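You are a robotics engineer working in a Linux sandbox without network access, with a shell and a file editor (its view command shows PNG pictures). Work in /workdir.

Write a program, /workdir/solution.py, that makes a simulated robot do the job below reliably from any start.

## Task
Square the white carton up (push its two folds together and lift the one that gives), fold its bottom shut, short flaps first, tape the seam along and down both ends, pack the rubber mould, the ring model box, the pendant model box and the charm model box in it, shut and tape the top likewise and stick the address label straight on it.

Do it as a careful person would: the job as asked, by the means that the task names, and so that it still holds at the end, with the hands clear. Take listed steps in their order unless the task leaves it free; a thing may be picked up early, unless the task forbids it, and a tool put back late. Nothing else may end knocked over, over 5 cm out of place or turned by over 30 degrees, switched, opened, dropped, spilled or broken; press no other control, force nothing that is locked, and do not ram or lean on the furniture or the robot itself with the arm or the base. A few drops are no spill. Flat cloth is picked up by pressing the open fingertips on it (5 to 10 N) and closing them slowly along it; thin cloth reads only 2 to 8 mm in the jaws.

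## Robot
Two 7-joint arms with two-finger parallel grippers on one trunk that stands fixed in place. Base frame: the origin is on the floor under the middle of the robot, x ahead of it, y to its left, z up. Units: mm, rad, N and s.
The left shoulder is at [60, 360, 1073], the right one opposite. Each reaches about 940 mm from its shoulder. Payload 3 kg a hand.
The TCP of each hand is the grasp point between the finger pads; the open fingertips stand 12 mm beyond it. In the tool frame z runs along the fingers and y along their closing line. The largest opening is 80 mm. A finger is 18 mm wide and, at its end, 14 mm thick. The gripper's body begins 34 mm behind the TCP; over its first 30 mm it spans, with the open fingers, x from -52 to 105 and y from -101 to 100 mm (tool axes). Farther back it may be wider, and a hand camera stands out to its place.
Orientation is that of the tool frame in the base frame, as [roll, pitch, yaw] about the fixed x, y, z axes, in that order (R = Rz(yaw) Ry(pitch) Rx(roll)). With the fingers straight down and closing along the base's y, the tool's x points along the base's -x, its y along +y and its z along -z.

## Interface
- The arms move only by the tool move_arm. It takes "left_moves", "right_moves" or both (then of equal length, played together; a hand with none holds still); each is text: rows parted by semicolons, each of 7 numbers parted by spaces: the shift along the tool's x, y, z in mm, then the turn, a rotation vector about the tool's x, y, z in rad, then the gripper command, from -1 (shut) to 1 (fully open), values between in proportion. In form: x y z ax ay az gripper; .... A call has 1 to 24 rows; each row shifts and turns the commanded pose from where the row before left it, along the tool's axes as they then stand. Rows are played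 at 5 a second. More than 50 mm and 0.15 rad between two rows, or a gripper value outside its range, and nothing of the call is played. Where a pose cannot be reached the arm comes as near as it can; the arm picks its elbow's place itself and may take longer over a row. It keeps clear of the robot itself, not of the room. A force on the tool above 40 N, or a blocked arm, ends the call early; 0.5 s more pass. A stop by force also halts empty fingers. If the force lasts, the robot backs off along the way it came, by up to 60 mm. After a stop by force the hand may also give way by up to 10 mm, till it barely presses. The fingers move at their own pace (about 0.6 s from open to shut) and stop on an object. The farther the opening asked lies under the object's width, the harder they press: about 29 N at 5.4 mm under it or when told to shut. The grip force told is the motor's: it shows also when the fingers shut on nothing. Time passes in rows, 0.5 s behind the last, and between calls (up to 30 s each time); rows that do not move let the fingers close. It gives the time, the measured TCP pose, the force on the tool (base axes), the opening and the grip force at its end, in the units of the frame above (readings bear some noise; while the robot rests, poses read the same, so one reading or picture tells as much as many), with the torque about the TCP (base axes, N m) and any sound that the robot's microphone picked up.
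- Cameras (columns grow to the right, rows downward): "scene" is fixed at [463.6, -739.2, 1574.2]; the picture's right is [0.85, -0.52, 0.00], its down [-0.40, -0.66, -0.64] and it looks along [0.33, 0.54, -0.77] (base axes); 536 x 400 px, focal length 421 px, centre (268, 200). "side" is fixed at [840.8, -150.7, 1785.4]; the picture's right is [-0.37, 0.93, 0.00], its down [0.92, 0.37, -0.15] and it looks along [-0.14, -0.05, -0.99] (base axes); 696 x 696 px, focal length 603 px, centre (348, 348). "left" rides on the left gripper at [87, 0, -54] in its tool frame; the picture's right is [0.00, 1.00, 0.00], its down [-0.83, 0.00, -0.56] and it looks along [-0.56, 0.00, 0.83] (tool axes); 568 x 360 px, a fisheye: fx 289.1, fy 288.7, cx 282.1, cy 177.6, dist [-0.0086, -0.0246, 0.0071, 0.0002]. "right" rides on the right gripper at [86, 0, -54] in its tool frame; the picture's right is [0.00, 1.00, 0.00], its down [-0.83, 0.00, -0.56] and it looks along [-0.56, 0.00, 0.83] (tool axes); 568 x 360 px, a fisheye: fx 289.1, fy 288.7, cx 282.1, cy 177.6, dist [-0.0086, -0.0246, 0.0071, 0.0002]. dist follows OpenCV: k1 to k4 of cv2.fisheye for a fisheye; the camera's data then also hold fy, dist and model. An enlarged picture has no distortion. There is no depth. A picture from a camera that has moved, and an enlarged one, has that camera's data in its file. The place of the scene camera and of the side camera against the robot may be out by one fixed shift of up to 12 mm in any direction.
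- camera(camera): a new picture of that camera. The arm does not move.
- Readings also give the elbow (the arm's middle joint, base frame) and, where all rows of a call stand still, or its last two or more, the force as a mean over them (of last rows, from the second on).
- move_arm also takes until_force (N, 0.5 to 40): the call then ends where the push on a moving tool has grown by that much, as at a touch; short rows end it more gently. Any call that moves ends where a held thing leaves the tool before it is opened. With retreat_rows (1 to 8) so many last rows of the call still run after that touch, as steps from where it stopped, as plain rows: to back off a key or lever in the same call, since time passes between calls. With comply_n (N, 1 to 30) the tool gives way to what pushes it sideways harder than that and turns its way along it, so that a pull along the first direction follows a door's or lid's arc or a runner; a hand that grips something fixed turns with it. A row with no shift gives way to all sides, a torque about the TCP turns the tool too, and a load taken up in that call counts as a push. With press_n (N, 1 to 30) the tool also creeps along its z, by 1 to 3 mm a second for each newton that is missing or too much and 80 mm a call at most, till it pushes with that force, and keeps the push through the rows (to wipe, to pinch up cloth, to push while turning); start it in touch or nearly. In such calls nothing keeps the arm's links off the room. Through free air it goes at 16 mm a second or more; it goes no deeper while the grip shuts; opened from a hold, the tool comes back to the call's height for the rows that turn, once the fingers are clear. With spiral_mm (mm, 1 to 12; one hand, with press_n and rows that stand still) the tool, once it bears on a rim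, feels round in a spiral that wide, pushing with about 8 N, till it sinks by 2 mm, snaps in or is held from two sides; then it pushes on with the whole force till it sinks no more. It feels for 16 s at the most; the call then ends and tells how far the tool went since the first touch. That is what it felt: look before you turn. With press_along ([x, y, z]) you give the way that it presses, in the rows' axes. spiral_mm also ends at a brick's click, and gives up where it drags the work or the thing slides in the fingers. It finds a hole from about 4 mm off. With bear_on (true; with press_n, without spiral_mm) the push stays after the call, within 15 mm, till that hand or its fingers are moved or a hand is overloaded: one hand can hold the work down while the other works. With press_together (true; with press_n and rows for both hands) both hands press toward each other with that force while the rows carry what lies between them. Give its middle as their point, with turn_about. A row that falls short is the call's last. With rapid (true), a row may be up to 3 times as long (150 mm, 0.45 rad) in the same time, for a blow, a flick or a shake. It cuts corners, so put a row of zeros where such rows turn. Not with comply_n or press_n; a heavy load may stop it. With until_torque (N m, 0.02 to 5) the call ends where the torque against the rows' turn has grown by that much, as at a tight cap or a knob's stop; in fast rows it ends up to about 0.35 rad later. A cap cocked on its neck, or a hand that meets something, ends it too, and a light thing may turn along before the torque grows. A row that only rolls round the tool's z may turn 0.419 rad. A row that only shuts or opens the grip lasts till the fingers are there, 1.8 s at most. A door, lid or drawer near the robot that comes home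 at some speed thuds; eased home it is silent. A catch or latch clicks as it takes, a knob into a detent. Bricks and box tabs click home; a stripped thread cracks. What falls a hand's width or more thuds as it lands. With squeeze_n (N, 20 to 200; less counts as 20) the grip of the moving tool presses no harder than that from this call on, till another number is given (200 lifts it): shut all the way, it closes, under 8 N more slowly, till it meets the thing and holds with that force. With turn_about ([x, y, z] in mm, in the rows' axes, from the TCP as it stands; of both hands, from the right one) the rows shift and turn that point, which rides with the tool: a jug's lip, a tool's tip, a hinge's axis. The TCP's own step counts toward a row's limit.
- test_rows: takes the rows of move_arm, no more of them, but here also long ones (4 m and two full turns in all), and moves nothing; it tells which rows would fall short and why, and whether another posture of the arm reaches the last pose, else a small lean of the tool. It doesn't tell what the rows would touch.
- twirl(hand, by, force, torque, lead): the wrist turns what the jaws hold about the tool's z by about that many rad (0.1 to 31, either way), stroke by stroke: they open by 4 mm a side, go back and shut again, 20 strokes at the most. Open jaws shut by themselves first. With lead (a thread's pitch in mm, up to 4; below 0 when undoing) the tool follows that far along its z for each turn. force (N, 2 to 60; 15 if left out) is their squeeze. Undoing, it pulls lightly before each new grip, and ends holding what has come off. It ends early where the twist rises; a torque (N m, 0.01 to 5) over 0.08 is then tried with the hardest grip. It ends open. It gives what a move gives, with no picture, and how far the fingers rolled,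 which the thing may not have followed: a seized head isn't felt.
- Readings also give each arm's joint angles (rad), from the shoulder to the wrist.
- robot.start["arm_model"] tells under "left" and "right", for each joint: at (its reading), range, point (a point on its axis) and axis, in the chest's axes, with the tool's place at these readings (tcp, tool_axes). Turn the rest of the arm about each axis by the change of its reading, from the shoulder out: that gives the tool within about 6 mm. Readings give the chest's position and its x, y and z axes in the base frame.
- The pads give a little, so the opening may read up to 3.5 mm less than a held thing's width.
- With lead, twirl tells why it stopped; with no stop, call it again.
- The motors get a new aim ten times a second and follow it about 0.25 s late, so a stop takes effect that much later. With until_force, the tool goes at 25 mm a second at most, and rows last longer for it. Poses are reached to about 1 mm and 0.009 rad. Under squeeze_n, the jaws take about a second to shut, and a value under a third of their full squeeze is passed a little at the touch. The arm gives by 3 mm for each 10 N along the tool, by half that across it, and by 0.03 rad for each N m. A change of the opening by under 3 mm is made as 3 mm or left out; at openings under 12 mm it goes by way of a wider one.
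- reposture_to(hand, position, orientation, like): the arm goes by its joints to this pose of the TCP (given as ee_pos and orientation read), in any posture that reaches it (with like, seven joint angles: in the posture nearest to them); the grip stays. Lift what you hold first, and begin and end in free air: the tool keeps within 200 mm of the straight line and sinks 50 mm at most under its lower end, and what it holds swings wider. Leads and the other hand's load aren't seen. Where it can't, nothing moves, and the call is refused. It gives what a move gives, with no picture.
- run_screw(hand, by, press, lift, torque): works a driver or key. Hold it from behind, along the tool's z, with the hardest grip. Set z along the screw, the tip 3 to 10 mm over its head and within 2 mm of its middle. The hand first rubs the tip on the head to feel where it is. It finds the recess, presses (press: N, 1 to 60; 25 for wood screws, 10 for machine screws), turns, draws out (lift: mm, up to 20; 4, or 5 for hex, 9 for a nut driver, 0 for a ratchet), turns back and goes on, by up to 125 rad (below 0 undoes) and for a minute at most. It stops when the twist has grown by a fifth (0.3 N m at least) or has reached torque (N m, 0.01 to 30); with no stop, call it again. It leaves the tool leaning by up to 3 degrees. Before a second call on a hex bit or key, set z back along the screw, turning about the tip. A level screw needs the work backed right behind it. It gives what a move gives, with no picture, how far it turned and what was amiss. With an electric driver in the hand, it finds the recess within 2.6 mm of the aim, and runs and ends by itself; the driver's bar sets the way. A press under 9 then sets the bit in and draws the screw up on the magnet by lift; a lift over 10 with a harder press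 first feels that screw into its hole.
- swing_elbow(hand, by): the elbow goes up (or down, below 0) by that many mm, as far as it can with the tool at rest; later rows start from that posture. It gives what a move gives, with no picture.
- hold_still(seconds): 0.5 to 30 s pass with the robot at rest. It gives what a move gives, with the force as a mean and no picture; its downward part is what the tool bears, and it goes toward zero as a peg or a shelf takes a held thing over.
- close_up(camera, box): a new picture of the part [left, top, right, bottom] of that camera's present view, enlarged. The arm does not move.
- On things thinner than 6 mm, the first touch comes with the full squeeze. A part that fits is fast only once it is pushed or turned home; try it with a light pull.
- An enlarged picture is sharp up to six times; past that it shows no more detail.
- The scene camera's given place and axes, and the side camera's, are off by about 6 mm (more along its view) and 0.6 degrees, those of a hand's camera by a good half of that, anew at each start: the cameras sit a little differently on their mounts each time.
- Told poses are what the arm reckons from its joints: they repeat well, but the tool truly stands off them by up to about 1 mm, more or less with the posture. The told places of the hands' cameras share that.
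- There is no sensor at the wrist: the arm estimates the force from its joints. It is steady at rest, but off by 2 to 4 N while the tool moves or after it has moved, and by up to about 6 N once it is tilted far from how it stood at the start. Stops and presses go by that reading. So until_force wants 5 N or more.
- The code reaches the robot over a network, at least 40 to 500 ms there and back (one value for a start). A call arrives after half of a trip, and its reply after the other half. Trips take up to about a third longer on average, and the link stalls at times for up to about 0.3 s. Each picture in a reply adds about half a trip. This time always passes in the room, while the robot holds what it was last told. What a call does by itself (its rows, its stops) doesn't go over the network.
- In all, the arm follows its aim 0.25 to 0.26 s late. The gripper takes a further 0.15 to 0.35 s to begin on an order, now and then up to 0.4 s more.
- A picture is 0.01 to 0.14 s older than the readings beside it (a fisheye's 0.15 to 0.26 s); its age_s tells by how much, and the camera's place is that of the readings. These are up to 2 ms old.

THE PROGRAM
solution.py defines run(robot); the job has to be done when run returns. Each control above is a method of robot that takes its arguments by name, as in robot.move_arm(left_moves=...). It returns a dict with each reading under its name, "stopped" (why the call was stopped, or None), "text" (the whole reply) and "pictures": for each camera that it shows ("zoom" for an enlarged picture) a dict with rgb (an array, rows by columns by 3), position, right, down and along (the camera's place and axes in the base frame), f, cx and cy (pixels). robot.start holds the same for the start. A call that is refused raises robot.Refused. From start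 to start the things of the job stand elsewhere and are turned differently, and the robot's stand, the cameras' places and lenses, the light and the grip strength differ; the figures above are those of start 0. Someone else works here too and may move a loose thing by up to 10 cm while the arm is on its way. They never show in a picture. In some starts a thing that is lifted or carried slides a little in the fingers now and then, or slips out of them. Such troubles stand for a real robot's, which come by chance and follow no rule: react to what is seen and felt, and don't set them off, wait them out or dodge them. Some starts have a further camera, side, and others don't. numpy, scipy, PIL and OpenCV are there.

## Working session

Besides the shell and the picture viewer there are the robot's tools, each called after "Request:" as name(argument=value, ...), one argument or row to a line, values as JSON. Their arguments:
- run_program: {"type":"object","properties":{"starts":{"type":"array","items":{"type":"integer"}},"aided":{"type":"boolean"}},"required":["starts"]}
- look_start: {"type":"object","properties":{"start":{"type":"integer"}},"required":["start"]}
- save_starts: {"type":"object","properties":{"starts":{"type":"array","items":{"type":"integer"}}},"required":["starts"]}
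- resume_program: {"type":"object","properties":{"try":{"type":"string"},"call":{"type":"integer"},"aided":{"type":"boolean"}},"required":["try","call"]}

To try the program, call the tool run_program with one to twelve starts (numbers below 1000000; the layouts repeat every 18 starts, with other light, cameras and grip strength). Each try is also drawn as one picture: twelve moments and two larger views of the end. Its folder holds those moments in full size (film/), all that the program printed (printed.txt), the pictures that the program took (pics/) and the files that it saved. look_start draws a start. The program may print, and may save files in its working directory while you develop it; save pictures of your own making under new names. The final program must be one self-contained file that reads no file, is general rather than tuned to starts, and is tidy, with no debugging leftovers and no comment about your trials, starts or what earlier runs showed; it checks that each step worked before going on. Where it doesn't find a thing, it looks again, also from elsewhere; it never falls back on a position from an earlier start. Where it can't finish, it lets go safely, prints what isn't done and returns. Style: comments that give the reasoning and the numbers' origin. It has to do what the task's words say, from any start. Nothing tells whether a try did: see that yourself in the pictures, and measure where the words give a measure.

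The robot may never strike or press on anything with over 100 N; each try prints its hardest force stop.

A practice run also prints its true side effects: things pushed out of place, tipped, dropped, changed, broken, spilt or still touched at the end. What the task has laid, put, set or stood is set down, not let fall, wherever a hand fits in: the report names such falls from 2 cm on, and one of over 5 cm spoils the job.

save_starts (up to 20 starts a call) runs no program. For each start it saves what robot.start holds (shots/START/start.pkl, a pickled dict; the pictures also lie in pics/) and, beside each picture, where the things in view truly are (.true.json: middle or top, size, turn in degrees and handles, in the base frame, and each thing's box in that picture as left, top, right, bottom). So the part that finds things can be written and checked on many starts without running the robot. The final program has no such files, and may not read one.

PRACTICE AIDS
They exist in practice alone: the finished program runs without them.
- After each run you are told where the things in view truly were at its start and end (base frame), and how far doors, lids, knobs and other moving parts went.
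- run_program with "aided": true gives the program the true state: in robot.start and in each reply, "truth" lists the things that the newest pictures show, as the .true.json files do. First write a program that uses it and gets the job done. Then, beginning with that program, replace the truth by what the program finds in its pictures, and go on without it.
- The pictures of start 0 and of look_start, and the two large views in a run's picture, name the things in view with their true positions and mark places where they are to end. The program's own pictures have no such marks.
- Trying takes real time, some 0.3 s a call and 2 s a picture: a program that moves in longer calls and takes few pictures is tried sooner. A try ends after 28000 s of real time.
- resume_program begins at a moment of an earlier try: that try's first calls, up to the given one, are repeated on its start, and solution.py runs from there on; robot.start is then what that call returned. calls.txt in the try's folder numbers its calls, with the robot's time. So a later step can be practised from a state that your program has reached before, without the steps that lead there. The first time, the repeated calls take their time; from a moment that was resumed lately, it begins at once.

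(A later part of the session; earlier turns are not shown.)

```bash
cd /workdir && ls runs | tail -20 && for d in runs/118_start*; do echo "== $d"; grep -E "INJECT|HAUL|RESULT|Trouble|OOPS|see gun" $d/log.txt | cut -c1-220 | head -40; done
```

```text
113_start136
113_start137
114_start138
114_start139
114_start140
114_start141
114_start142
114_start143
114_start144
114_start145
115_start138
115_start141
116_start141
117_start141
118_start1
118_start12
118_start15
118_start16
118_start5
118_start9
== runs/118_start1
  see gun #46 [ 624.2 -670.8  740.2] 16.2 moved 1.0 0.7 q93/1 
  INJECT t=104 r p[ 648.  -420.4 1067. ] F[-0.8 -0.8 -4.7] o22.0
Trouble: injected drop
OOPS #56 Trouble step/travel/assume/hop2/drop
  see gun #64 [ 801.2 -396.9  740.2] 51.0 moved 326.1 34.8 q68/13 
  see gun #69 [ 801.8 -426.1  740.2] 110.8 moved 29.2 59.8 q64/13 
  see gun #72 [ 805.3 -438.1  740.2] 112.5 moved 12.5 1.7 q77/13 
  see gun #78 [ 807.8 -436.4  740.2] 111.2 moved 3.1 1.3 q85/1 
  see gun #84 [ 819.9 -438.4  740.2] 106.1 moved 12.3 5.1 q85/1 
  see gun #87 [ 814.5 -428.4  740.2] 104.6 moved 11.4 1.6 q88/1 
  see gun #90 [ 805.5 -408.9  740.2] 114.7 moved 21.5 10.1 q87/1 
  see gun #93 [ 518.4 -343.7  740.2] -102.1 moved 294.4 143.3 q74/5 
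Trouble: the gun does not stay in one place
OOPS #93 Trouble step/retrieve_gun/pick/hover
  see gun #102 [ 824.1 -369.9  740.2] 59.1 moved 306.8 161.2 q64/5 
  see gun #107 [ 799.  -303.9  740.2] -101.4 moved 70.6 160.4 q62/5 
  see gun #113 [ 782.5 -390.   740.2] -99.7 moved 87.7 1.6 q64/5 
  see gun #116 [ 876.5 -534.6  740.2] 119.1 moved 172.5 141.2 q68/5 
Trouble: the right arm cannot reach its work
OOPS #116 Trouble step/retrieve_gun/pick/hover/travel
== runs/118_start12
  see gun #46 [ 701.2 -563.6  739.8] 5.9 moved 1.8 0.0 q92/1 
  INJECT t=91 r p[ 670.5 -350.1 1093.9] F[ 1.3  1.2 -4.5] o22.1
Trouble: injected drop
OOPS #56 Trouble step/travel/assume/hop2/drop
  see gun #64 [ 881.7 -465.8  739.8] 129.2 moved 205.2 123.3 q71/13 
  see gun #68 None  q56/13 
  see gun #71 None  q49/13 
  see gun #74 None  q54/13 
  see gun #90 [ 864.7 -461.6  739.8] 117.4 moved 17.5 11.8 q60/13 
  see gun #108 None  q50/13 
  see gun #111 None  q47/13 
  see gun #116 None  q45/13 
  see gun #134 [ 866.5 -456.3  739.8] 115.4 moved 5.6 2.0 q61/13 
  see gun #150 None  q50/13 
  see gun #153 None  q48/13 
  see gun #158 None  q46/13 
  see gun #176 None  q59/13 
  see gun #194 [ 871.8 -485.6  739.8] 108.3 moved 29.8 7.2 q73/13 
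  see gun #209 None  q50/13 
  see gun #212 None  q51/13 
  see gun #217 None  q57/13 
  see gun #238 None  q59/13 
  see gun #257 [ 875.4 -502.9  739.8] 108.0 moved 17.6 0.2 q80/1 
  see gun #273 None  q53/13 
  see gun #276 None  q46/13 
  see gun #281 None  q57/13 
  see gun #302 [ 866.4 -455.3  739.8] 114.4 moved 48.4 6.3 q62/13 
  see gun #307 None  q51/13 
  see gun #310 None  q51/13 
  see gun #315 None  q48/13 
  see gun #333 None  q59/13 
  see gun #351 [ 867.1 -485.6  739.8] 103.8 moved 30.3 10.6 q84/2 
Trouble: the gun does not lie on its side
OOPS #351 Trouble step/retrieve_gun/right_gun
  see gun #361 None  q53/13 
  see gun #366 None  q45/13 
  see gun #383 [ 862.6 -451.7  739.8] 114.4 moved 34.2 10.6 q60/13 
  see gun #387 None  q51/13 
  see gun #390 None  q48/13 
  see gun #394 None  q47/13 
== runs/118_start15
  see gun #46 [ 744.6 -576.5  739.9] -5.9 moved 1.1 0.3 q92/1 
  INJECT t=98 r p[ 848.6 -245.2 1048.9] F[-0.5  0.  -3.8] o22.1
Trouble: injected drop
OOPS #56 Trouble step/travel/assume/hop2/drop
  see gun #64 [ 912.4 -177.8  739.9] -117.7 moved 432.5 111.8 q81/4 
  see gun #68 [ 933.8 -168.9  739.9] -98.5 moved 23.3 19.3 q92/10 
  see gun #71 [ 933.4 -169.2  739.9] -98.3 moved 0.6 0.2 q92/1 
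  HAUL [ 933. -169.  740.] -98 -1 [-302. -301.    0.]
Trouble: stopped in row 6 (right hand): the held thing left the tool; the commanded pose is now the measured one
OOPS #77 Trouble step/retrieve_gun/right_gun/go/move/move
  see gun #86 [ 962.7 -179.   739.9] -110.3 moved 30.9 12.0 q96/1 
  see gun #90 [ 963.1 -180.6  739.9] -110.6 moved 1.6 0.3 q81/1 
  HAUL [ 963. -181.  740.] -111 -1 [-307. -296.    0.]
  see gun #107 [ 783.5 -580.8  739.9] -154.2 moved 164.3 43.6 q75/13 
  see gun #110 [ 786.2 -582.6  739.9] -155.4 moved 3.2 1.1 q72/13 
  HAUL [ 786. -583.  740.] -155 0 [-63.  44.   0.]
Trouble: the jaws do not get round the gun
OOPS #116 Trouble step/retrieve_gun/right_gun/check
== runs/118_start16
  see gun #46 [ 626.9 -579.9  740. ] 9.4 moved 1.2 0.1 q92/1 
  INJECT t=87 r p[ 629.1 -377.  1041.8] F[ 2.5  3.9 -3.4] o22.0
Trouble: injected drop
OOPS #56 Trouble step/travel/assume/hop2/drop
  see gun #64 [ 739.6 -263.6  740. ] -111.9 moved 335.8 121.3 q64/13 
  see gun #69 None  q55/13 
  see gun #72 [ 750.8 -271.7  740. ] -122.1 moved 13.8 10.2 q62/13 
  HAUL [ 751. -272.  740.] -122 0 [ -99. -187.    0.]
  see gun #87 None  q55/13 
  see gun #90 None  q53/13 
  see gun #94 None  q50/13 
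  see gun #111 [ 750.9 -275.7  740. ] -122.6 moved 208.0 0.4 q68/13 
  see gun #115 [ 767.9 -264.2  740. ] -126.7 moved 20.6 4.1 q63/13 
  HAUL [ 768. -264.  740.] -127 0 [-108. -200.    0.]
  see gun #131 None  q51/13 
  see gun #134 [ 549.1 -416.5  740. ] -86.8 moved 120.8 39.9 q94/3 
  see gun #137 [ 549.9 -415.9  740. ] -87.4 moved 0.9 0.6 q93/1 
  see gun #143 [ 551.4 -416.2  740. ] -87.1 moved 1.6 0.4 q87/1 
  see gun #157 [ 625.7 -580.   740. ] 9.4 moved 1.2 0.1 q91/1 
RESULT 3 True [1.61 0.  ]
  see gun #167 [ 624.7 -580.1  740. ] 9.4 moved 1.0 0.1 q86/1 
  INJECT t=308 r p[ 818.9 -210.6 1194.3] F[ 0.9  3.8 -3.8] o22.0
Trouble: injected drop
OOPS #178 Trouble step/travel/assume/hop2/drop
  see gun #187 None  q0/13 
  see gun #191 None  q56/13 
  see gun #208 None  q47/13 
  see gun #227 None  q51/13 
Trouble: the gun was not found
OOPS #227 Trouble <lambda>/find
  see gun #236 None  q0/13 
  see gun #240 None  q50/13 
  see gun #256 None  q46/13 
  see gun #275 None  q53/13 
Trouble: the gun was not found
OOPS #275 Trouble <lambda>/find
== runs/118_start5
  see gun #46 [ 570.7 -512.3  740. ] -2.2 moved 1.3 0.1 q94/1 
  INJECT t=91 r p[ 583.5 -368.7 1008.9] F[ 2.4  1.4 -4.9] o22.0
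Trouble: injected drop
OOPS #56 Trouble step/travel/assume/hop2/drop
  see gun #65 None  q50/13 
  see gun #69 [ 823.3 -254.6  740. ] -76.1 moved 360.9 73.9 q61/13 
  see gun #74 None  q53/13 
  see gun #77 None  q52/13 
  see gun #81 None  q47/13 
  see gun #97 None  q55/13 
  see gun #115 [ 870.4 -372.2  740. ] 102.7 moved 126.6 178.8 q85/3 
  see gun #119 None  q55/13 
  see gun #122 None  q51/13 
  see gun #126 None  q56/13 
  see gun #146 [ 859.6 -350.4  740. ] 78.8 moved 24.3 23.9 q60/13 
  see gun #150 None  q41/13 
  see gun #153 [ 868.1 -315.   740. ] 70.6 moved 36.4 8.1 q62/13 
  see gun #156 [ 863.7 -306.9  740. ] 70.2 moved 9.3 0.4 q71/13 
  HAUL [ 864. -307.  740.] 70 0 [-314. -323.    0.]
Trouble: the jaws do not get round the gun
OOPS #160 Trouble step/retrieve_gun/right_gun/check
  see gun #168 [ 853.7 -299.5  740. ] 57.4 moved 12.5 12.8 q61/13 
  see gun #171 [ 859.4 -291.4  740. ] 52.9 moved 10.0 4.6 q66/13 
  HAUL [ 859. -291.  740.] 53 0 [-342. -321.    0.]
Trouble: the jaws do not get round the gun
OOPS #175 Trouble step/retrieve_gun/right_gun/check
== runs/118_start9
  see gun #47 [ 558.9 -702.5  740. ] 4.9 moved 1.3 0.3 q94/1 
  INJECT t=96 r p[ 617.7 -456.5 1046.5] F[ 2.4 -0.8 -6.7] o22.0
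Trouble: injected drop
OOPS #57 Trouble step/travel/assume/hop2/drop
  see gun #65 [ 618.3 -269.8  740. ] -82.2 moved 436.7 87.1 q95/2 
  see gun #70 [ 619.5 -269.9  740. ] -82.0 moved 1.3 0.2 q94/1 
  see gun #76 [ 620.4 -269.8  740. ] -81.8 moved 0.9 0.1 q94/1 
  see gun #90 [ 561.3 -702.2  740. ] 5.3 moved 2.4 0.3 q90/1 
RESULT 3 True [3.45 0.05]
  see gun #100 [ 558.2 -702.7  740. ] 5.1 moved 3.1 0.2 q93/1 
  INJECT t=182 r p[ 818.8 -210.  1194.8] F[ 1.7 -5.1 -7.1] o22.0
Trouble: injected drop
OOPS #111 Trouble step/travel/assume/hop2/drop
  see gun #120 [830.9 -76.1 740. ] -114.1 moved 683.4 119.2 q90/2 
  see gun #126 [829.4 -74.1 740. ] -115.0 moved 2.5 0.8 q94/1 
  HAUL [829. -74. 740.] -115 1 [-189. -427.    0.]
Trouble: stopped in row 9 (right hand): the held thing left the tool; the commanded pose is now the measured one
OOPS #132 Trouble step/retrieve_gun/right_gun/go/move/move
  see gun #141 [802.8 -92.6 740. ] -108.7 moved 32.4 6.3 q82/1 
  see gun #145 [801.8 -92.9 740. ] -108.7 moved 1.1 0.0 q85/1 
  HAUL [802. -93. 740.] -109 1 [-174. -403.    0.]
Trouble: stopped in row 8 (right hand): the held thing left the tool; the commanded pose is now the measured one
OOPS #151 Trouble step/retrieve_gun/right_gun/go/move/move
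```

```bash
cd /workdir && cat dev/drops.py; cat dev/final.sh; cat dev/mk.sh
```

```text
OOPS=3; UNTIL=1; KEEP=False
_hauling=hauling
def hauling(g,up,sh): print('  HAUL',g.p.round(),round(g.yaw),up,sh.round()); return _hauling(g,up,sh)
_grip=Rig.grip
def grip(s,h,o,**k):
    _grip(s,h,o,**k)
    if sys._getframe(1).f_code.co_name=='right_gun' and s.pose(h).p[2]<900 and o: snap('scene','g',s.pose(h).p,300,['gun'])
Rig.grip=grip
_hop2=Rig.hop
def hop2(s,h,q):
    ok=_hop2(s,h,q)
    if ok and DBG.get('count') and h in DBG['job'].held:
        DBG['count']-=1
        if not DBG['count']: drop(s)
    return ok
Rig.hop=hop2
def drop(s):
    st('  INJECT',['right']); s.grip('right',80); s.go('right',s.aim['right'],rest=3); s.grip('right',0); raise Trouble('injected drop')
def after(job):
    rig,eyes=job.rig,job.eyes; job.work=ERECTING; home=eyes.places['gun']; print('HOME',home.p.round(),round(home.yaw),eyes.front)
    job.review=lambda: (rig.park('left'),eyes.find('gun','right',[]))
    for count in (3,4,2):
        state={'n':count}
        def step():
            job.retrieve_gun()
            if state['n']:
                DBG['count']=state['n']; state['n']=0
                job.pick('right','gun',lambda:[HANDLE],60,200)
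                c=spot(max(eyes.front+110,620),-160,864,-15)
                rig.travel('right',c@sparse(sum(taping(80),[])),beside=c@holding_long_flaps())
                DBG['count']=0; drop(rig)
        DBG['oops']=0; ok=job.attempt(step); g=eyes.places['gun']
        print('RESULT',count,ok,g.gap(home)*(1,57.3)); rig.park('right'); snap('scene','res',g@(90*X),300,['gun'])
#!/bin/bash
# builds the tidy solution.py
cd /workdir; cat src/*.py > solution.py; python3 -m py_compile solution.py; wc solution.py
#!/bin/bash
# usage: mk.sh [run-prefix step]  -> builds solution.py with debug hooks (dev/e1.py may override); prints the call to resume from
cd /workdir; cat src/*.py dev/armdata.py dev/dbg.py dev/e1.py > solution.py
python3 - "$@" <<'P' 
import sys,glob,pickle,zlib,base64
ck=None
if len(sys.argv)>2:
    f=glob.glob(f'runs/{sys.argv[1]}*/ck_{int(sys.argv[2]):02d}.pkl'); f=sorted(f,key=len)[0]; raw=open(f,'rb').read(); ck=base64.b64encode(zlib.compress(raw)).decode(); print(f,'call',pickle.loads(raw)['n'])
open('solution.py','a').write('\nCK=%r\n'%ck)
P
python3 -m py_compile solution.py
```

```bash
cd /workdir && cat src/g_job.py
```

```text
# ---------------------------------------------------------------- the job

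def close(a, b, mm, degrees):
    return max(a.gap(b) / (mm, np.radians(degrees))) < 1


def check(worked, complaint):
    if not worked:
        raise Trouble(complaint)


class Job:
    """The steps of the job. Each begins from what it sees, so it can be tried again after trouble."""

    def __init__(self, robot):
        self.rig = Rig(robot)
        self.eyes = Eyes(self.rig)
        self.planner = Planner(self.rig, self.eyes)
        self.work = self.site = None    # what the carton was last placed for, and where
        self.held = {}                  # for a laden hand, the thing's name and the grasp on it
        self.homeless = []              # the goods for which there is no other place just now
        self.jammed = False             # whether a short flap would not pass the long ones
        self.strips = 0                 # how many ends are taped
        self.home = None                # where the gun belongs, once it has slipped from the hand
        self.used = []                  # the goods once packed, the feeder once empty
        self.steps = [("find the things", self.eyes.survey),
                      ("square the carton up", self.erect),
                      ("stand the carton bottom up", self.stand_up),
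                      ("fold the bottom shut", self.fold),
                      ("tape the bottom", lambda: self.tape(1, FLIPPING)),
                      ("turn the carton over", self.turn_over),
                      *[("pack the " + name, lambda name=name: self.pack(name)) for name in GOODS],
                      ("fold the top shut", self.fold),
                      ("tape the top", lambda: self.tape(2, ADDRESSING)),
                      ("stick the label on", self.address),
                      ("put the tape gun back", self.retrieve_gun)]

    @property
    def carton(self):
        return self.eyes.places["carton"]

    def loose(self):
        return [name for name in GOODS if name not in self.used]

    # ------------------------------------------------------------ keeping track

    def review(self):
        """Looks at all the things again, as they may have been moved or have slipped from a hand."""
        eyes = self.eyes
        for name in THINGS:
            if name in self.loose() and name not in self.rig.room and eyes.sees_packed(name):
                self.used.append(name)
            if name not in self.used:
                hand = "right" if name in ("carton", "gun") else "left"
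                self.rig.park(OTHER[hand])
                # What the carton hides just now is sought again when its turn comes.
                with suppress(*[Trouble] * (name != "carton")):
                    eyes.find(name, hand, [])
                    if name in GOODS and name in eyes.lifted:
                        eyes.find_face(name, hand)

    def confirm(self, pictures):
        """Measures the carton afresh; the work planned only holds if it is about where it was."""
        expected = self.carton
        seen = self.eyes.recognise("carton", pictures)
        check(seen and close(expected, seen, 25, 8), "the carton is not as expected")
        return pictures

    def take_stand(self, paths, opening):
        """Brings hands to the starts of their paths on the carton, the nearer one first."""
        for hand in sorted(paths, key=lambda hand: norm(self.rig.aim[hand].p - self.carton.p)):
            self.rig.grip(hand, opening)
            self.rig.travel(hand, self.carton @ sparse(paths[hand]))

    def hover(self, hand, name, grasps, onward=lambda grasp: []):
        """Brings a hand over the best of some grasps() on a thing; gives it in the thing's frame.

        Things may be moved while the arm is on its way, so the hand stops short, where its
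        camera sees the whole thing, and seeks it again.
        """
        self.rig.park(OTHER[hand])
        for _ in range(4):
            place = self.eyes.places[name]
            paths = [place @ [before(grasp), grasp] + onward(grasp) for grasp in grasps()]
            check(paths, "there is no room to grasp the %s" % name)
            grasp = place.inverse() @ self.rig.travel(hand, *paths)[1]
            seen = self.eyes.recognise(name, [self.eyes.shoot(hand)])
            if seen and close(place, seen, 10, 8):
                self.rig.go(hand, [seen @ grasp + z * Z for z in (80, 35)], step=20)
                return grasp
            if not seen:
                self.eyes.find(name, hand, [])
        raise Trouble("the %s does not stay in one place" % name)

    def withdraw(self):
        """Takes both hands off the work, and sets down what they still hold."""
        rig, eyes, self.site = self.rig, self.eyes, None
        rig.note(rig.robot.hold_still(seconds=2))       # jaws that have lost their load need that to shut
        for hand in HANDS:
            if hand in self.held and rig.opening(hand) < 10:
                if self.held.pop(hand)[0] == "gun":
                    self.home = self.home or eyes.places["gun"]
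                rig.load[hand] = None
            if rig.load[hand] is None:
                rig.grip(hand, max(rig.jaws[hand], 40))
        low = [hand for hand in HANDS if eyes.top and rig.aim[hand].p[2] < eyes.top + 240]
        if low:
            # Level hands may have the carton between them, so they draw back before they rise.
            clear = {hand: rig.aim[hand].back(20 * (rig.aim[hand].R[2, 2] > -0.3)) for hand in low}
            rig.move({hand: [pose, pose + (eyes.top + 250 - pose.p[2]) * Z] for hand, pose in clear.items()}, step=10)
        for hand, (name, grasp) in list(self.held.items()):
            rig.park(OTHER[hand])
            self.put(hand, name, grasp, [eyes.places[name]])

    # ------------------------------------------------------------ moving things about

    def bring(self, *works):
        """Slides the carton to a place that suits some work, and clears the goods from there."""
        placed = self.site and self.work in works and close(self.carton, self.site, 25, 8)
        if self.site and not placed:
            self.review()
        shape = self.carton.inverse() @ self.rig.room["carton"]
        stuck = [name for name in self.loose() if name in self.homeless or not self.grasps("left", name)]
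        if not placed:
            self.work, self.site = self.planner.site(self.carton, shape, works, stuck)
        work = self.work

        def easy():
            return self.planner.ease([self.carton], shape, work, np.ones(1), 0.12)

        site = self.carton if placed and easy() else self.site
        needed = carried(site.p, site.R, np.vstack([filled(shape), work.balls])) + (0, 0, 0, work.berth - 4)
        for _ in range(10):
            way = self.planner.slide(self.carton, site, shape, stuck)
            swept = np.vstack([needed, *carried(*stacked(way), filled(shape))])
            for name in self.loose():
                if name not in stuck and clearance(swept, self.rig.room[name]) < 4:
                    self.set_aside(name, swept)
            if close(self.carton, site, 4, 2) or close(self.carton, site, 8, 4) and easy():
                self.homeless = []
                return
            self.drag(way)
        raise Trouble("the carton does not follow the hand")

    def drag(self, way):
        """Slides the carton by an upright flap, or else by bearing on it."""
        rig, eyes = self.rig, self.eyes
        pinch = eyes.skew and pinching(eyes.upper)
        grasps = pinch or (dragging(LID)[1::2] if eyes.skew else dragging(12))      # a pad on each long flap
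        rig.grip("right", 40 if pinch else 80)
        grasp = self.hover("right", "carton", lambda: grasps, lambda grasp: [pose @ grasp for pose in way])
        rig.go("right", self.carton @ grasp + 4 * Z, step=15)
        if pinch:
            rig.grip("right", 0, squeeze_n=200)
            rig.shift("right", 3 * Z)
        else:
            # A carton that stands on its flaps has them bent under by the drag of 10 N.
            rig.bear("right", 6 if eyes.lower is OPEN else 10)
        grasp = self.carton.inverse() @ rig.aim["right"]
        path = subdivide([[pose @ grasp for pose in way]], 12, 0.05 if pinch else 0.02)[0][1:]
        if not pinch:
            # Two pads slip if they twist a carton on the spot; one that slides in circles turns freely.
            path = [pose + 10 * turn(Z, 45 * i) @ X for i, pose in enumerate(path)] + path[-1:]
        rig.go("right", path)
        rig.grip("right", 40 if pinch else 80)
        rig.shift("right", 130 * Z)
        eyes.place("carton", way[-1])
        eyes.find("carton", "right", [eyes.shoot("right")])

    def access(self, hand, poses, *ignored):
        """The room (mm, up to 15) that an open hand has on its way to each of some grasps."""
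        rig, paths = self.rig, [[before(pose), pose + 70 * Z, pose + 35 * Z, pose] for pose in poses]
        room = clearance(carried(*stacked(sum(paths, [])), OPEN_HAND), rig.obstacles("bench", *ignored))
        ease = rig.arms[hand].postures(paths, rig.obstacles(), 16)[1]
        return np.minimum(room.reshape(-1, 4).min(1), 100 * ease - 8).clip(None, 15)

    def grasps(self, hand, name, least=0):
        """The ways in which a hand can take one of the goods, best first; it is the right that packs.

        The hand's balls are some 6 mm too big, so at need the room may be as little as least.
        """
        size = self.eyes.things[name].size
        ways = holds(size, hand == "right")
        room = self.access(hand, self.eyes.places[name] @ ways, name).clip(None, 8)
        if on_edge(size) and room[:2].max() > 0:        # the two that can lay it flat
            ways, room = ways[:2], room[:2]
        order = np.argsort(np.linspace(0, 6, len(ways)) - room)[:12]
        return [ways[i] for i in order if room[i] > np.clip(room.max() - 2, least, 0)]

    def pick(self, hand, name, grasps, opening, squeeze):
        """Lifts a thing by one of some grasps(); gives the hand's pose in the thing's frame."""
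        rig, eyes = self.rig, self.eyes
        for _ in range(4):
            rig.grip(hand, opening)
            grasp = self.hover(hand, name, grasps)
            size = eyes.things[name].size
            if not rig.go(hand, eyes.places[name] @ grasp, until_force=7):
                eyes.lifted.add(name)
                rig.grip(hand, 0, squeeze_n=squeeze)
                if abs(rig.opening(hand) - size @ np.abs(grasp.R[:, 1]).round()) < 7:
                    if name in GOODS and on_edge(size) and grasp.R[2, 0] < -0.5:
                        eyes.things[name], grasp = GOODS[name], laid_flat(size, grasp)
                    self.held[hand], rig.load[hand] = (name, grasp), filled(grasp.inverse() @ eyes.things[name].bulk)
                    del rig.room[name]
                    rig.shift(hand, 130 * Z, step=25)
                    return grasp
                rig.grip(hand, opening)
            rig.shift(hand, 130 * Z)
        raise Trouble("the %s could not be picked up" % name)

    def let_go(self, hand):
        self.rig.grip(hand, min(self.rig.opening(hand) + 14, 80))
        self.rig.load[hand] = None
        self.eyes.lifted.discard(self.held.pop(hand)[0])

    def put(self, hand, name, grasp, places):
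        """Stands the held thing at the best of some places on the bench."""
        rig = self.rig
        pose = rig.travel(hand, *[[place @ grasp + z * Z for z in (110, 0)] for place in places])[1]
        rig.go(hand, pose + 40 * Z, step=25)
        rig.touch(hand, -55 * Z, 5)
        self.let_go(hand)
        self.eyes.place(name, pose @ grasp.inverse())
        rig.shift(hand, 60 * Z)
        rig.jaws[hand] = 80
        rig.go(hand, before(pose))
        self.eyes.find(name, hand, [self.eyes.shoot(hand)])

    def set_aside(self, name, swept, hand_over=False):
        """Moves one of the goods out of the way of some balls, and before it any that hem it in.

        To hand it over, it goes where the right hand can take it for packing, or the left one lay it flat first.
        """
        eyes, place = self.eyes, self.eyes.places[name]
        for other in self.loose():
            beside = 0 < norm(eyes.places[other].p - place.p) < 150
            if beside and not self.grasps("left", name) and self.grasps("left", other):
                self.set_aside(other, [*swept, vec(*place.p, 90)])
        grasp = self.pick("left", name, lambda: self.grasps("left", name, -6), 80, 20)
        near = vec(450, 0 if hand_over else 300, 0)
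        # The last margin is just more than half the diagonal of the largest of the goods.
        places = [Pose(p, turn(Z, yaw) @ place.R) for margin, stride in ((80, 3), (58, 3), (46, 2))
                  for p in eyes.free_spots(near, margin, swept)[:20 * stride:stride]
                  for yaw in (0, -45, 45, -90, 90)]
        room = self.access("left", [place @ grasp for place in places]) if places else vec(-9)
        if room.max() < 0:
            self.homeless.append(name)
            raise Trouble("the bench has no room for the %s" % name)
        if hand_over:
            size = eyes.things[name].size
            taker = "left" if on_edge(size) else "right"
            taken = sum([place @ holds(size, taker == "right")[:2] for place in places], [])
            room = np.minimum(room, self.access(taker, taken).reshape(-1, 2).max(1))
        self.put("left", name, grasp, [places[i] for i in np.flatnonzero(room > room.max() - 2)[:8]])

    # ------------------------------------------------------------ setting the carton up

    def erect(self):
        if not self.eyes.skew:
            self.bring(ERECTING)
            self.square()
            self.lock()
        self.eyes.find("carton", "left", self.look_into_mouth())
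        check(abs(self.eyes.skew - 90) < 15, "the carton does not stay square")

    def look_into_mouth(self):
        return [self.eyes.look("left", self.carton.p, self.carton.yaw + 55, 380, 45)]

    def square(self):
        """Pushes the two folds together and lifts the right one; ends with that hand holding the carton square."""
        rig, eyes = self.rig, self.eyes
        self.take_stand({hand: [beside_fold(hand, 110)] + [squaring(hand, a) for a in OPENING] for hand in HANDS}, 50)
        self.confirm([eyes.shoot(hand) for hand in HANDS])
        flat = self.carton
        rig.move({hand: flat @ [beside_fold(hand, 30), beside_fold(hand, 5)] for hand in HANDS}, step=20)
        # The left fold is only 7 mm high, so that hand feels for the bench.
        low = (rig.touch("left", -15 * Z).p - (flat @ beside_fold("left", -3)).p) * Z
        rig.move({"left": [flat @ beside_fold("left", 0) + low, flat @ squaring("left", 0) + low],
                  "right": flat @ [beside_fold("right", 0), squaring("right", 0) + 5 * X]}, step=5)
        # Where the right hand feels the carton against the left tells its length to the millimetre.
        slack = {"left": low, "right": rig.touch("right", flat.R @ X * -15).p - (flat @ squaring("right", 0)).p}
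< truncated lines 282-387 >
...and: self.carton @ (spreading(hand) + spreading(hand)[::-1]) for hand in HANDS}, step=8)
        self.eyes.expect([1, 3], -6)
        self.jammed = False

    def fold_long_flap(self, hand, k):
        """Folds a long flap flat. It springs back by half, which still keeps the short flaps down."""
        rig = self.rig
        approach, first, second, back = self.carton @ list(folding(hand, self.eyes.upper[k]))
        rig.go(hand, approach[1:-1], step=25)
        rig.go(hand, approach[-1:] + first, step=5)
        if hand == "left":
            rig.shift("right", 130 * Z, step=15)
            rig.shift("right", self.carton.R @ vec(0, -100, 40))
        rig.go(hand, second, step=8)
        rig.go(hand, back)
        self.eyes.expect([0, 2, k], (87, 87, 45))

    def stand_by_flaps(self, k):
        self.take_stand({hand: sum(folding(hand), []) for hand in HANDS}, 70)
        pictures = self.confirm([self.eyes.shoot(hand) for hand in HANDS])
        check(self.eyes.flap(k, pictures) > FOLDED, "a long flap does not stay in")

    def tape(self, strips, next_work):
        rig, eyes = self.rig, self.eyes
        if self.strips < 2:     # once both ends are taped, the gun can wait till the label is on
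            self.retrieve_gun()
        if self.strips < strips:
            self.bring(*SEALING)
            self.pick("right", "gun", lambda: [HANDLE], 60, 200)
            rig.travel("right", self.carton @ sparse(sum(taping(self.work.onward), [])),
                       beside=self.carton @ holding_long_flaps())
            self.confirm([eyes.look("left", self.carton.p + 60 * Z, self.carton.yaw - 50, 400, 55)])
            self.draw_tape()
            self.strips += 1
            self.put("right", "gun", HANDLE, [eyes.places["gun"]])
        self.check_tape(-1, eyes.look("left", self.carton.p, self.carton.yaw - 25, 380, 50))
        # A hand only gets round to see the far wall once the carton is nearer.
        self.bring(next_work)
        rig.park("left")
        rig.travel("right", [self.carton @ PEERING])
        self.check_tape(1, eyes.shoot("right"))

    def retrieve_gun(self):
        """Takes a gun that has slipped back to its place; 20 mm and 10 degrees keep its middle within 40 mm."""
        if "gun" in self.eyes.lifted:
            self.right_gun()
        if self.home and not close(self.eyes.places["gun"], self.home, 20, 10):
            self.pick("right", "gun", lambda: [HANDLE], 60, 200)
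            self.put("right", "gun", HANDLE, [self.home])
        self.home = None

    def right_gun(self):
        """A dropped gun may stand on edge or lie upside down, so that its red core doesn't show from above.

        It may also lie too far off; then it is first drawn near, its roll 85 mm or more from the bench's edge.
        """
        rig, eyes = self.rig, self.eyes
        rig.park("left")
        rig.grip("right", 80)
        home = self.home or eyes.places["gun"]
        near = spot(max(eyes.front - 35, 470), max(home.p[1], -620), eyes.top, home.yaw)
        for _ in range(6):
            was = eyes.places["gun"]
            middle = was @ (60 * X)
            pictures = [eyes.look("right", middle, 0, 400, np.interp(middle[0], [700, 1000], [10, 45]))]
            gun = eyes.find("gun", "right", pictures)
            if not close(was, gun, 30, 15):
                continue
            if shown(pictures, gun @ CORE @ disc(25), "red").mean() > 0.5:
                up, ways, result = 1, [[gun @ HANDLE]], gun
            elif shown(pictures, gun @ UNDERSIDE, "red", "amber").mean() > 0.6:
                up, ways, result = -1, overturning(gun, near), near
            else:
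                up, ways, result = 0, gun @ tipping(), gun
            if rig.arms["right"].postures(subdivide(ways, 25, 0.08), rig.obstacles(), 24)[1].max() < 0.1:
                shift = near @ (120 * X) - gun @ (120 * X)
                ways, result = hauling(gun, up, shift), gun + shift
            elif up > 0:
                eyes.things["gun"] = THINGS["gun"]
                eyes.lifted.discard("gun")
                return
            way = rig.travel("right", *[[way[0].back(70)] + way for way in ways])[1:]
            check(not rig.go("right", way[0], until_force=7), "the jaws do not get round the gun")
            rig.grip("right", 0, squeeze_n=20)
            rig.go("right", way, step=6)
            rig.grip("right", 80)
            rig.go("right", way[-1].back(70), step=8)
            eyes.place("gun", result)
        raise Trouble("the gun does not lie on its side")

    def check_tape(self, end, picture):
        self.confirm([picture])
        if not self.eyes.taped(end, picture):
            self.strips -= 1
            raise Trouble("the tape does not run along the seam and down both ends")

    def start_tape(self, stroke):
        """Rolls up the far wall; the tape has caught there once it is heard to unwind."""
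        rig, outward, clear = self.rig, self.carton.R[:, 0], self.rig.aim["right"]
        rig.sounds.clear()
        for deeper in (0, 6, 12):
            rig.go("right", [pose + -deeper * outward for pose in stroke], step=7)
            if rig.heard("rip"):
                return
            rig.go("right", [clear + 54 * Z, clear], step=7)
        raise Trouble("the tape does not catch on the carton")

    def roller_lag(self):
        """How far the carton holds the roller above where it was sent."""
        return ((self.rig.pose("right") @ GUN_GRIP.inverse()).p - (self.rig.aim["right"] @ GUN_GRIP.inverse()).p)[2]

    def press_roller(self):
        """Shifts the gun along its length till the roller bears on the lid with 10 N; gives that shift.

        The force reading errs by as much as the tape needs to stick. The arm's give tells it
        better, 0.45 mm for each newton.
        """
        rig, shift = self.rig, 0
        if self.roller_lag() > 9:       # it may be caught on the flaps' ends; a hop frees it
            rig.go("right", [rig.aim["right"] + 24 * Z, rig.aim["right"]], step=5)
        for _ in range(3):
            missing = np.clip(4.5 - self.roller_lag(), -4, 4)
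            if abs(missing) < 1:
                break
            rig.shift("right", missing * rig.aim["right"].R @ GUN_GRIP.R[0], step=3)
            shift += missing
        return shift

    def draw_tape(self):
        """One strip from the far wall to the near one, while the left hand holds the carton."""
        rig, eyes, carton, onward = self.rig, self.eyes, self.carton, self.work.onward
        ahead = carton.R[:, 0]
        slide = onward * ahead
        parts, steady = iter(carton @ taping(onward)), (carton + slide) @ steadying()
        deeper, inward = 0, 0

        def draw(path=None, step=7):
            rig.go("right", [pose + (inward - deeper * pose.R[:, 0]) for pose in path or next(parts)], step=step)

        # The pads land wide apart, as one that caught a flap's edge would drag the carton aside.
        self.take_stand({"left": helping_to_tape(onward)}, 80)
        _, over, down = carton @ holding_long_flaps()
        rig.go("left", [over, down + 15 * Z], step=12)
        rig.jaws["left"] = 70
        rig.go("left", down, step=4)
        draw(step=20)
        self.start_tape(next(parts))
        draw()
        deeper = self.press_roller()
        draw()
        if onward:
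            # The left hand drags the carton; the roller eases off, to spare it the friction.
            lifted = {"left": rig.aim["left"] + -2 * Z, "right": rig.aim["right"] + 4 * Z}
            rig.move({hand: [pose, pose + slide] for hand, pose in lifted.items()}, step=10)
            eyes.place("carton", carton + slide)
        rig.go("left", steady[:3], step=25)
        # The carton may have lagged by some mm, and the roller has to clear its corner. A greater
        # jump only means that, from so near and low, one edge has passed for another.
        eyes.expect(range(4), SHUT)
        eyes.recognise("carton", [eyes.shoot("left")])
        if not close(self.carton, carton + slide, 10, 4):
            eyes.skew = 90
            eyes.place("carton", carton + slide)
        inward = (self.carton.p - carton.p - slide) @ ahead * ahead
        # Unless it is held down, the carton may tip as the roller nears its end.
        rig.go("left", [pose + inward for pose in steady[3:]], step=20)
        rig.bear("left", 14)
        draw()
        inward -= 5 * ahead
        draw()
        start = rig.aim["right"].p - inward
        for _ in range(3):
            if self.roller_lag() > 5:
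                rig.shift("right", -5 * ahead, step=5)
        with suppress(Trouble):     # a weak grip gives way at less, but at enough for the tape
            rig.bear("right", 7, ahead)
        inward = rig.aim["right"].p - start
        draw()
        rig.sounds.clear()
        for pose in next(parts):
            if not rig.heard("snap"):
                draw([pose])
        draw(step=15)
        rig.go("left", steady[:1:-1], step=25)

    # ------------------------------------------------------------ packing

    def pack(self, name):
        """Makes two stacks by turns. In the task's order each thing ends 15 mm above the other
        stack, which the camera has to clear."""
        rig, eyes = self.rig, self.eyes
        if name in self.used:
            return
        count = list(GOODS).index(name)
        side = 1 - 2 * (count % 2)
        height, doubt = sum(thing.size[2] for thing in list(GOODS.values())[count::-2]), 14
        self.bring(FILLING)
        for _ in range(3):
            if self.grasps("right", name) and not on_edge(eyes.things[name].size):
                break
            self.set_aside(name, [], hand_over=True)
        # With something fallen in or on edge the stacks' heights are not known, and only the lid sets a limit.
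        if any(each in eyes.lifted or on_edge(eyes.things[each].size) for each in [*self.used, name]):
            height, doubt = 0, SHORT_CREASE - DEEPEST - 6
        self.pick("right", name, lambda: self.grasps("right", name), 80, 20)
        check(any(self.stow(side, height, doubt, aside) for aside in (0, -4, 4)), "the hand does not fit in")
        check(eyes.sees_packed(name), "the %s is not seen in the carton" % name)
        self.used.append(name)

    def stow(self, side, height, doubt, aside):
        """Lowers the held thing onto its stack and lets go; tells whether it got there."""
        rig, eyes = self.rig, self.eyes
        self.confirm([eyes.look("right", self.carton @ vec(0, 25 * side, 60), self.carton.yaw + 90 * side, 310, 10)])
        path = rig.travel("right", self.carton @ packing(side, height, aside))
        check(rig.opening("right") > 20, "one of the goods slipped from the hand")
        rig.go("right", path[1], step=25)
        if not rig.go("right", path[2:-1], step=5, until_force=12):
            rig.go("right", path[-1], step=5, until_force=8)
        arrived = rig.pose("right").p[2] < path[-1].p[2] + doubt
        if arrived:
            self.let_go("right")
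        rig.go("right", [pose for pose in path[::-1] if pose.p[2] > rig.aim["right"].p[2]], step=15)
        return arrived

    # ------------------------------------------------------------ the label

    def address(self):
        if "feeder" not in self.used:
            self.bring(ADDRESSING)
            self.take_label()
        if self.rig.load["left"] is not None:
            self.lay_label()
        self.smooth_label()

    def take_label(self):
        rig, eyes, way = self.rig, self.eyes, OFFERED @ peeling()
        rig.grip("left", 60)
        self.hover("left", "feeder", lambda: way[:1], lambda _: eyes.places["feeder"] @ way)
        feeder = eyes.places["feeder"]
        rig.go("left", feeder @ way[:2], step=10)
        rig.grip("left", 0, squeeze_n=200)
        rig.go("left", feeder @ way[2:], step=8)
        bare = shown([eyes.shoot("left")], feeder @ OFFERED @ brick(40, 40, 0), "dark")
        check(bare.mean() > 0.5, "the label stays on the feeder")
        rig.load["left"] = filled(boxes((-38, 38, -60, 0, 0, 100)))
        self.used.append("feeder")

    def lay_label(self):
        """The glue clings to a finger, so the right hand holds the label down while the left draws away."""
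        rig, eyes = self.rig, self.eyes
        rig.travel("left", self.carton @ LABEL @ sparse(sum(labelling(), [])))
        rig.grip("right", 30)
        self.confirm([eyes.look("right", self.carton.p, self.carton.yaw + 110, 340, 40)])
        label = self.carton @ LABEL
        lay, leave = label @ labelling()
        rig.go("left", lay, step=6)
        rig.go("right", rig.travel("right", label @ dabbing(40, 30), beside=leave)[1], step=20)
        rig.bear("right", 12)
        rig.grip("left", 10)
        rig.load["left"] = None
        rig.go("left", leave, step=1.5)
        rig.shift("left", label.R @ vec(-45, 0, 45))
        rig.shift("right", 60 * Z)

    def smooth_label(self):
        """Dabs the label down all over, as wiping would drag the carton; then checks it by its red band."""
        rig, label = self.rig, self.carton @ LABEL
        rig.park("left")
        rig.travel("right", label @ (dabbing(48) + dabbing(-48)))
        for x, opening in ((-4, 30), (-34, 30), (-50, 44), (26, 44), (42, 44)):
            down = label @ dabbing(x)[1]
            rig.jaws["right"] = opening
            rig.go("right", [down + 25 * Z, down], step=12)
            rig.bear("right", 12)
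            rig.shift("right", 30 * Z)
        rig.jaws["right"] = 80
        rig.shift("right", 100 * Z)
        pictures = self.confirm([self.eyes.look("right", self.carton.p, label.yaw, 320, 25)])
        seen, share = locate(boxes((-20, -7, -33, 33, 0, 1)), self.carton @ LABEL, pictures, "red", 10)
        check(share > 0.4 and close(seen, self.carton @ LABEL, 20, 5), "the label does not lie straight on the lid")

    # ------------------------------------------------------------ seeing it through

    def attempt(self, step):
        """Tries a step up to eight times, with a fresh look round after each trouble; tells if it worked."""
        for again in range(8):
            try:
                if again:
                    self.withdraw()
                if again and self.work:
                    self.review()
                step()
                return True
            except Exception as trouble:
                print("Trouble:", trouble)
        return False

    def leave_off(self):
        for action in (self.withdraw, lambda: self.rig.park("left"), lambda: self.rig.park("right")):
            try:
                action()
            except (Trouble, self.rig.robot.Refused) as trouble:
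                print("Trouble:", trouble)


def run(robot):
    job = Job(robot)
    while job.steps and job.attempt(job.steps[0][1]):
        job.steps.pop(0)
    job.leave_off()
    print("Not done: " + "; ".join(name for name, _ in job.steps) if job.steps else "Done.")
```

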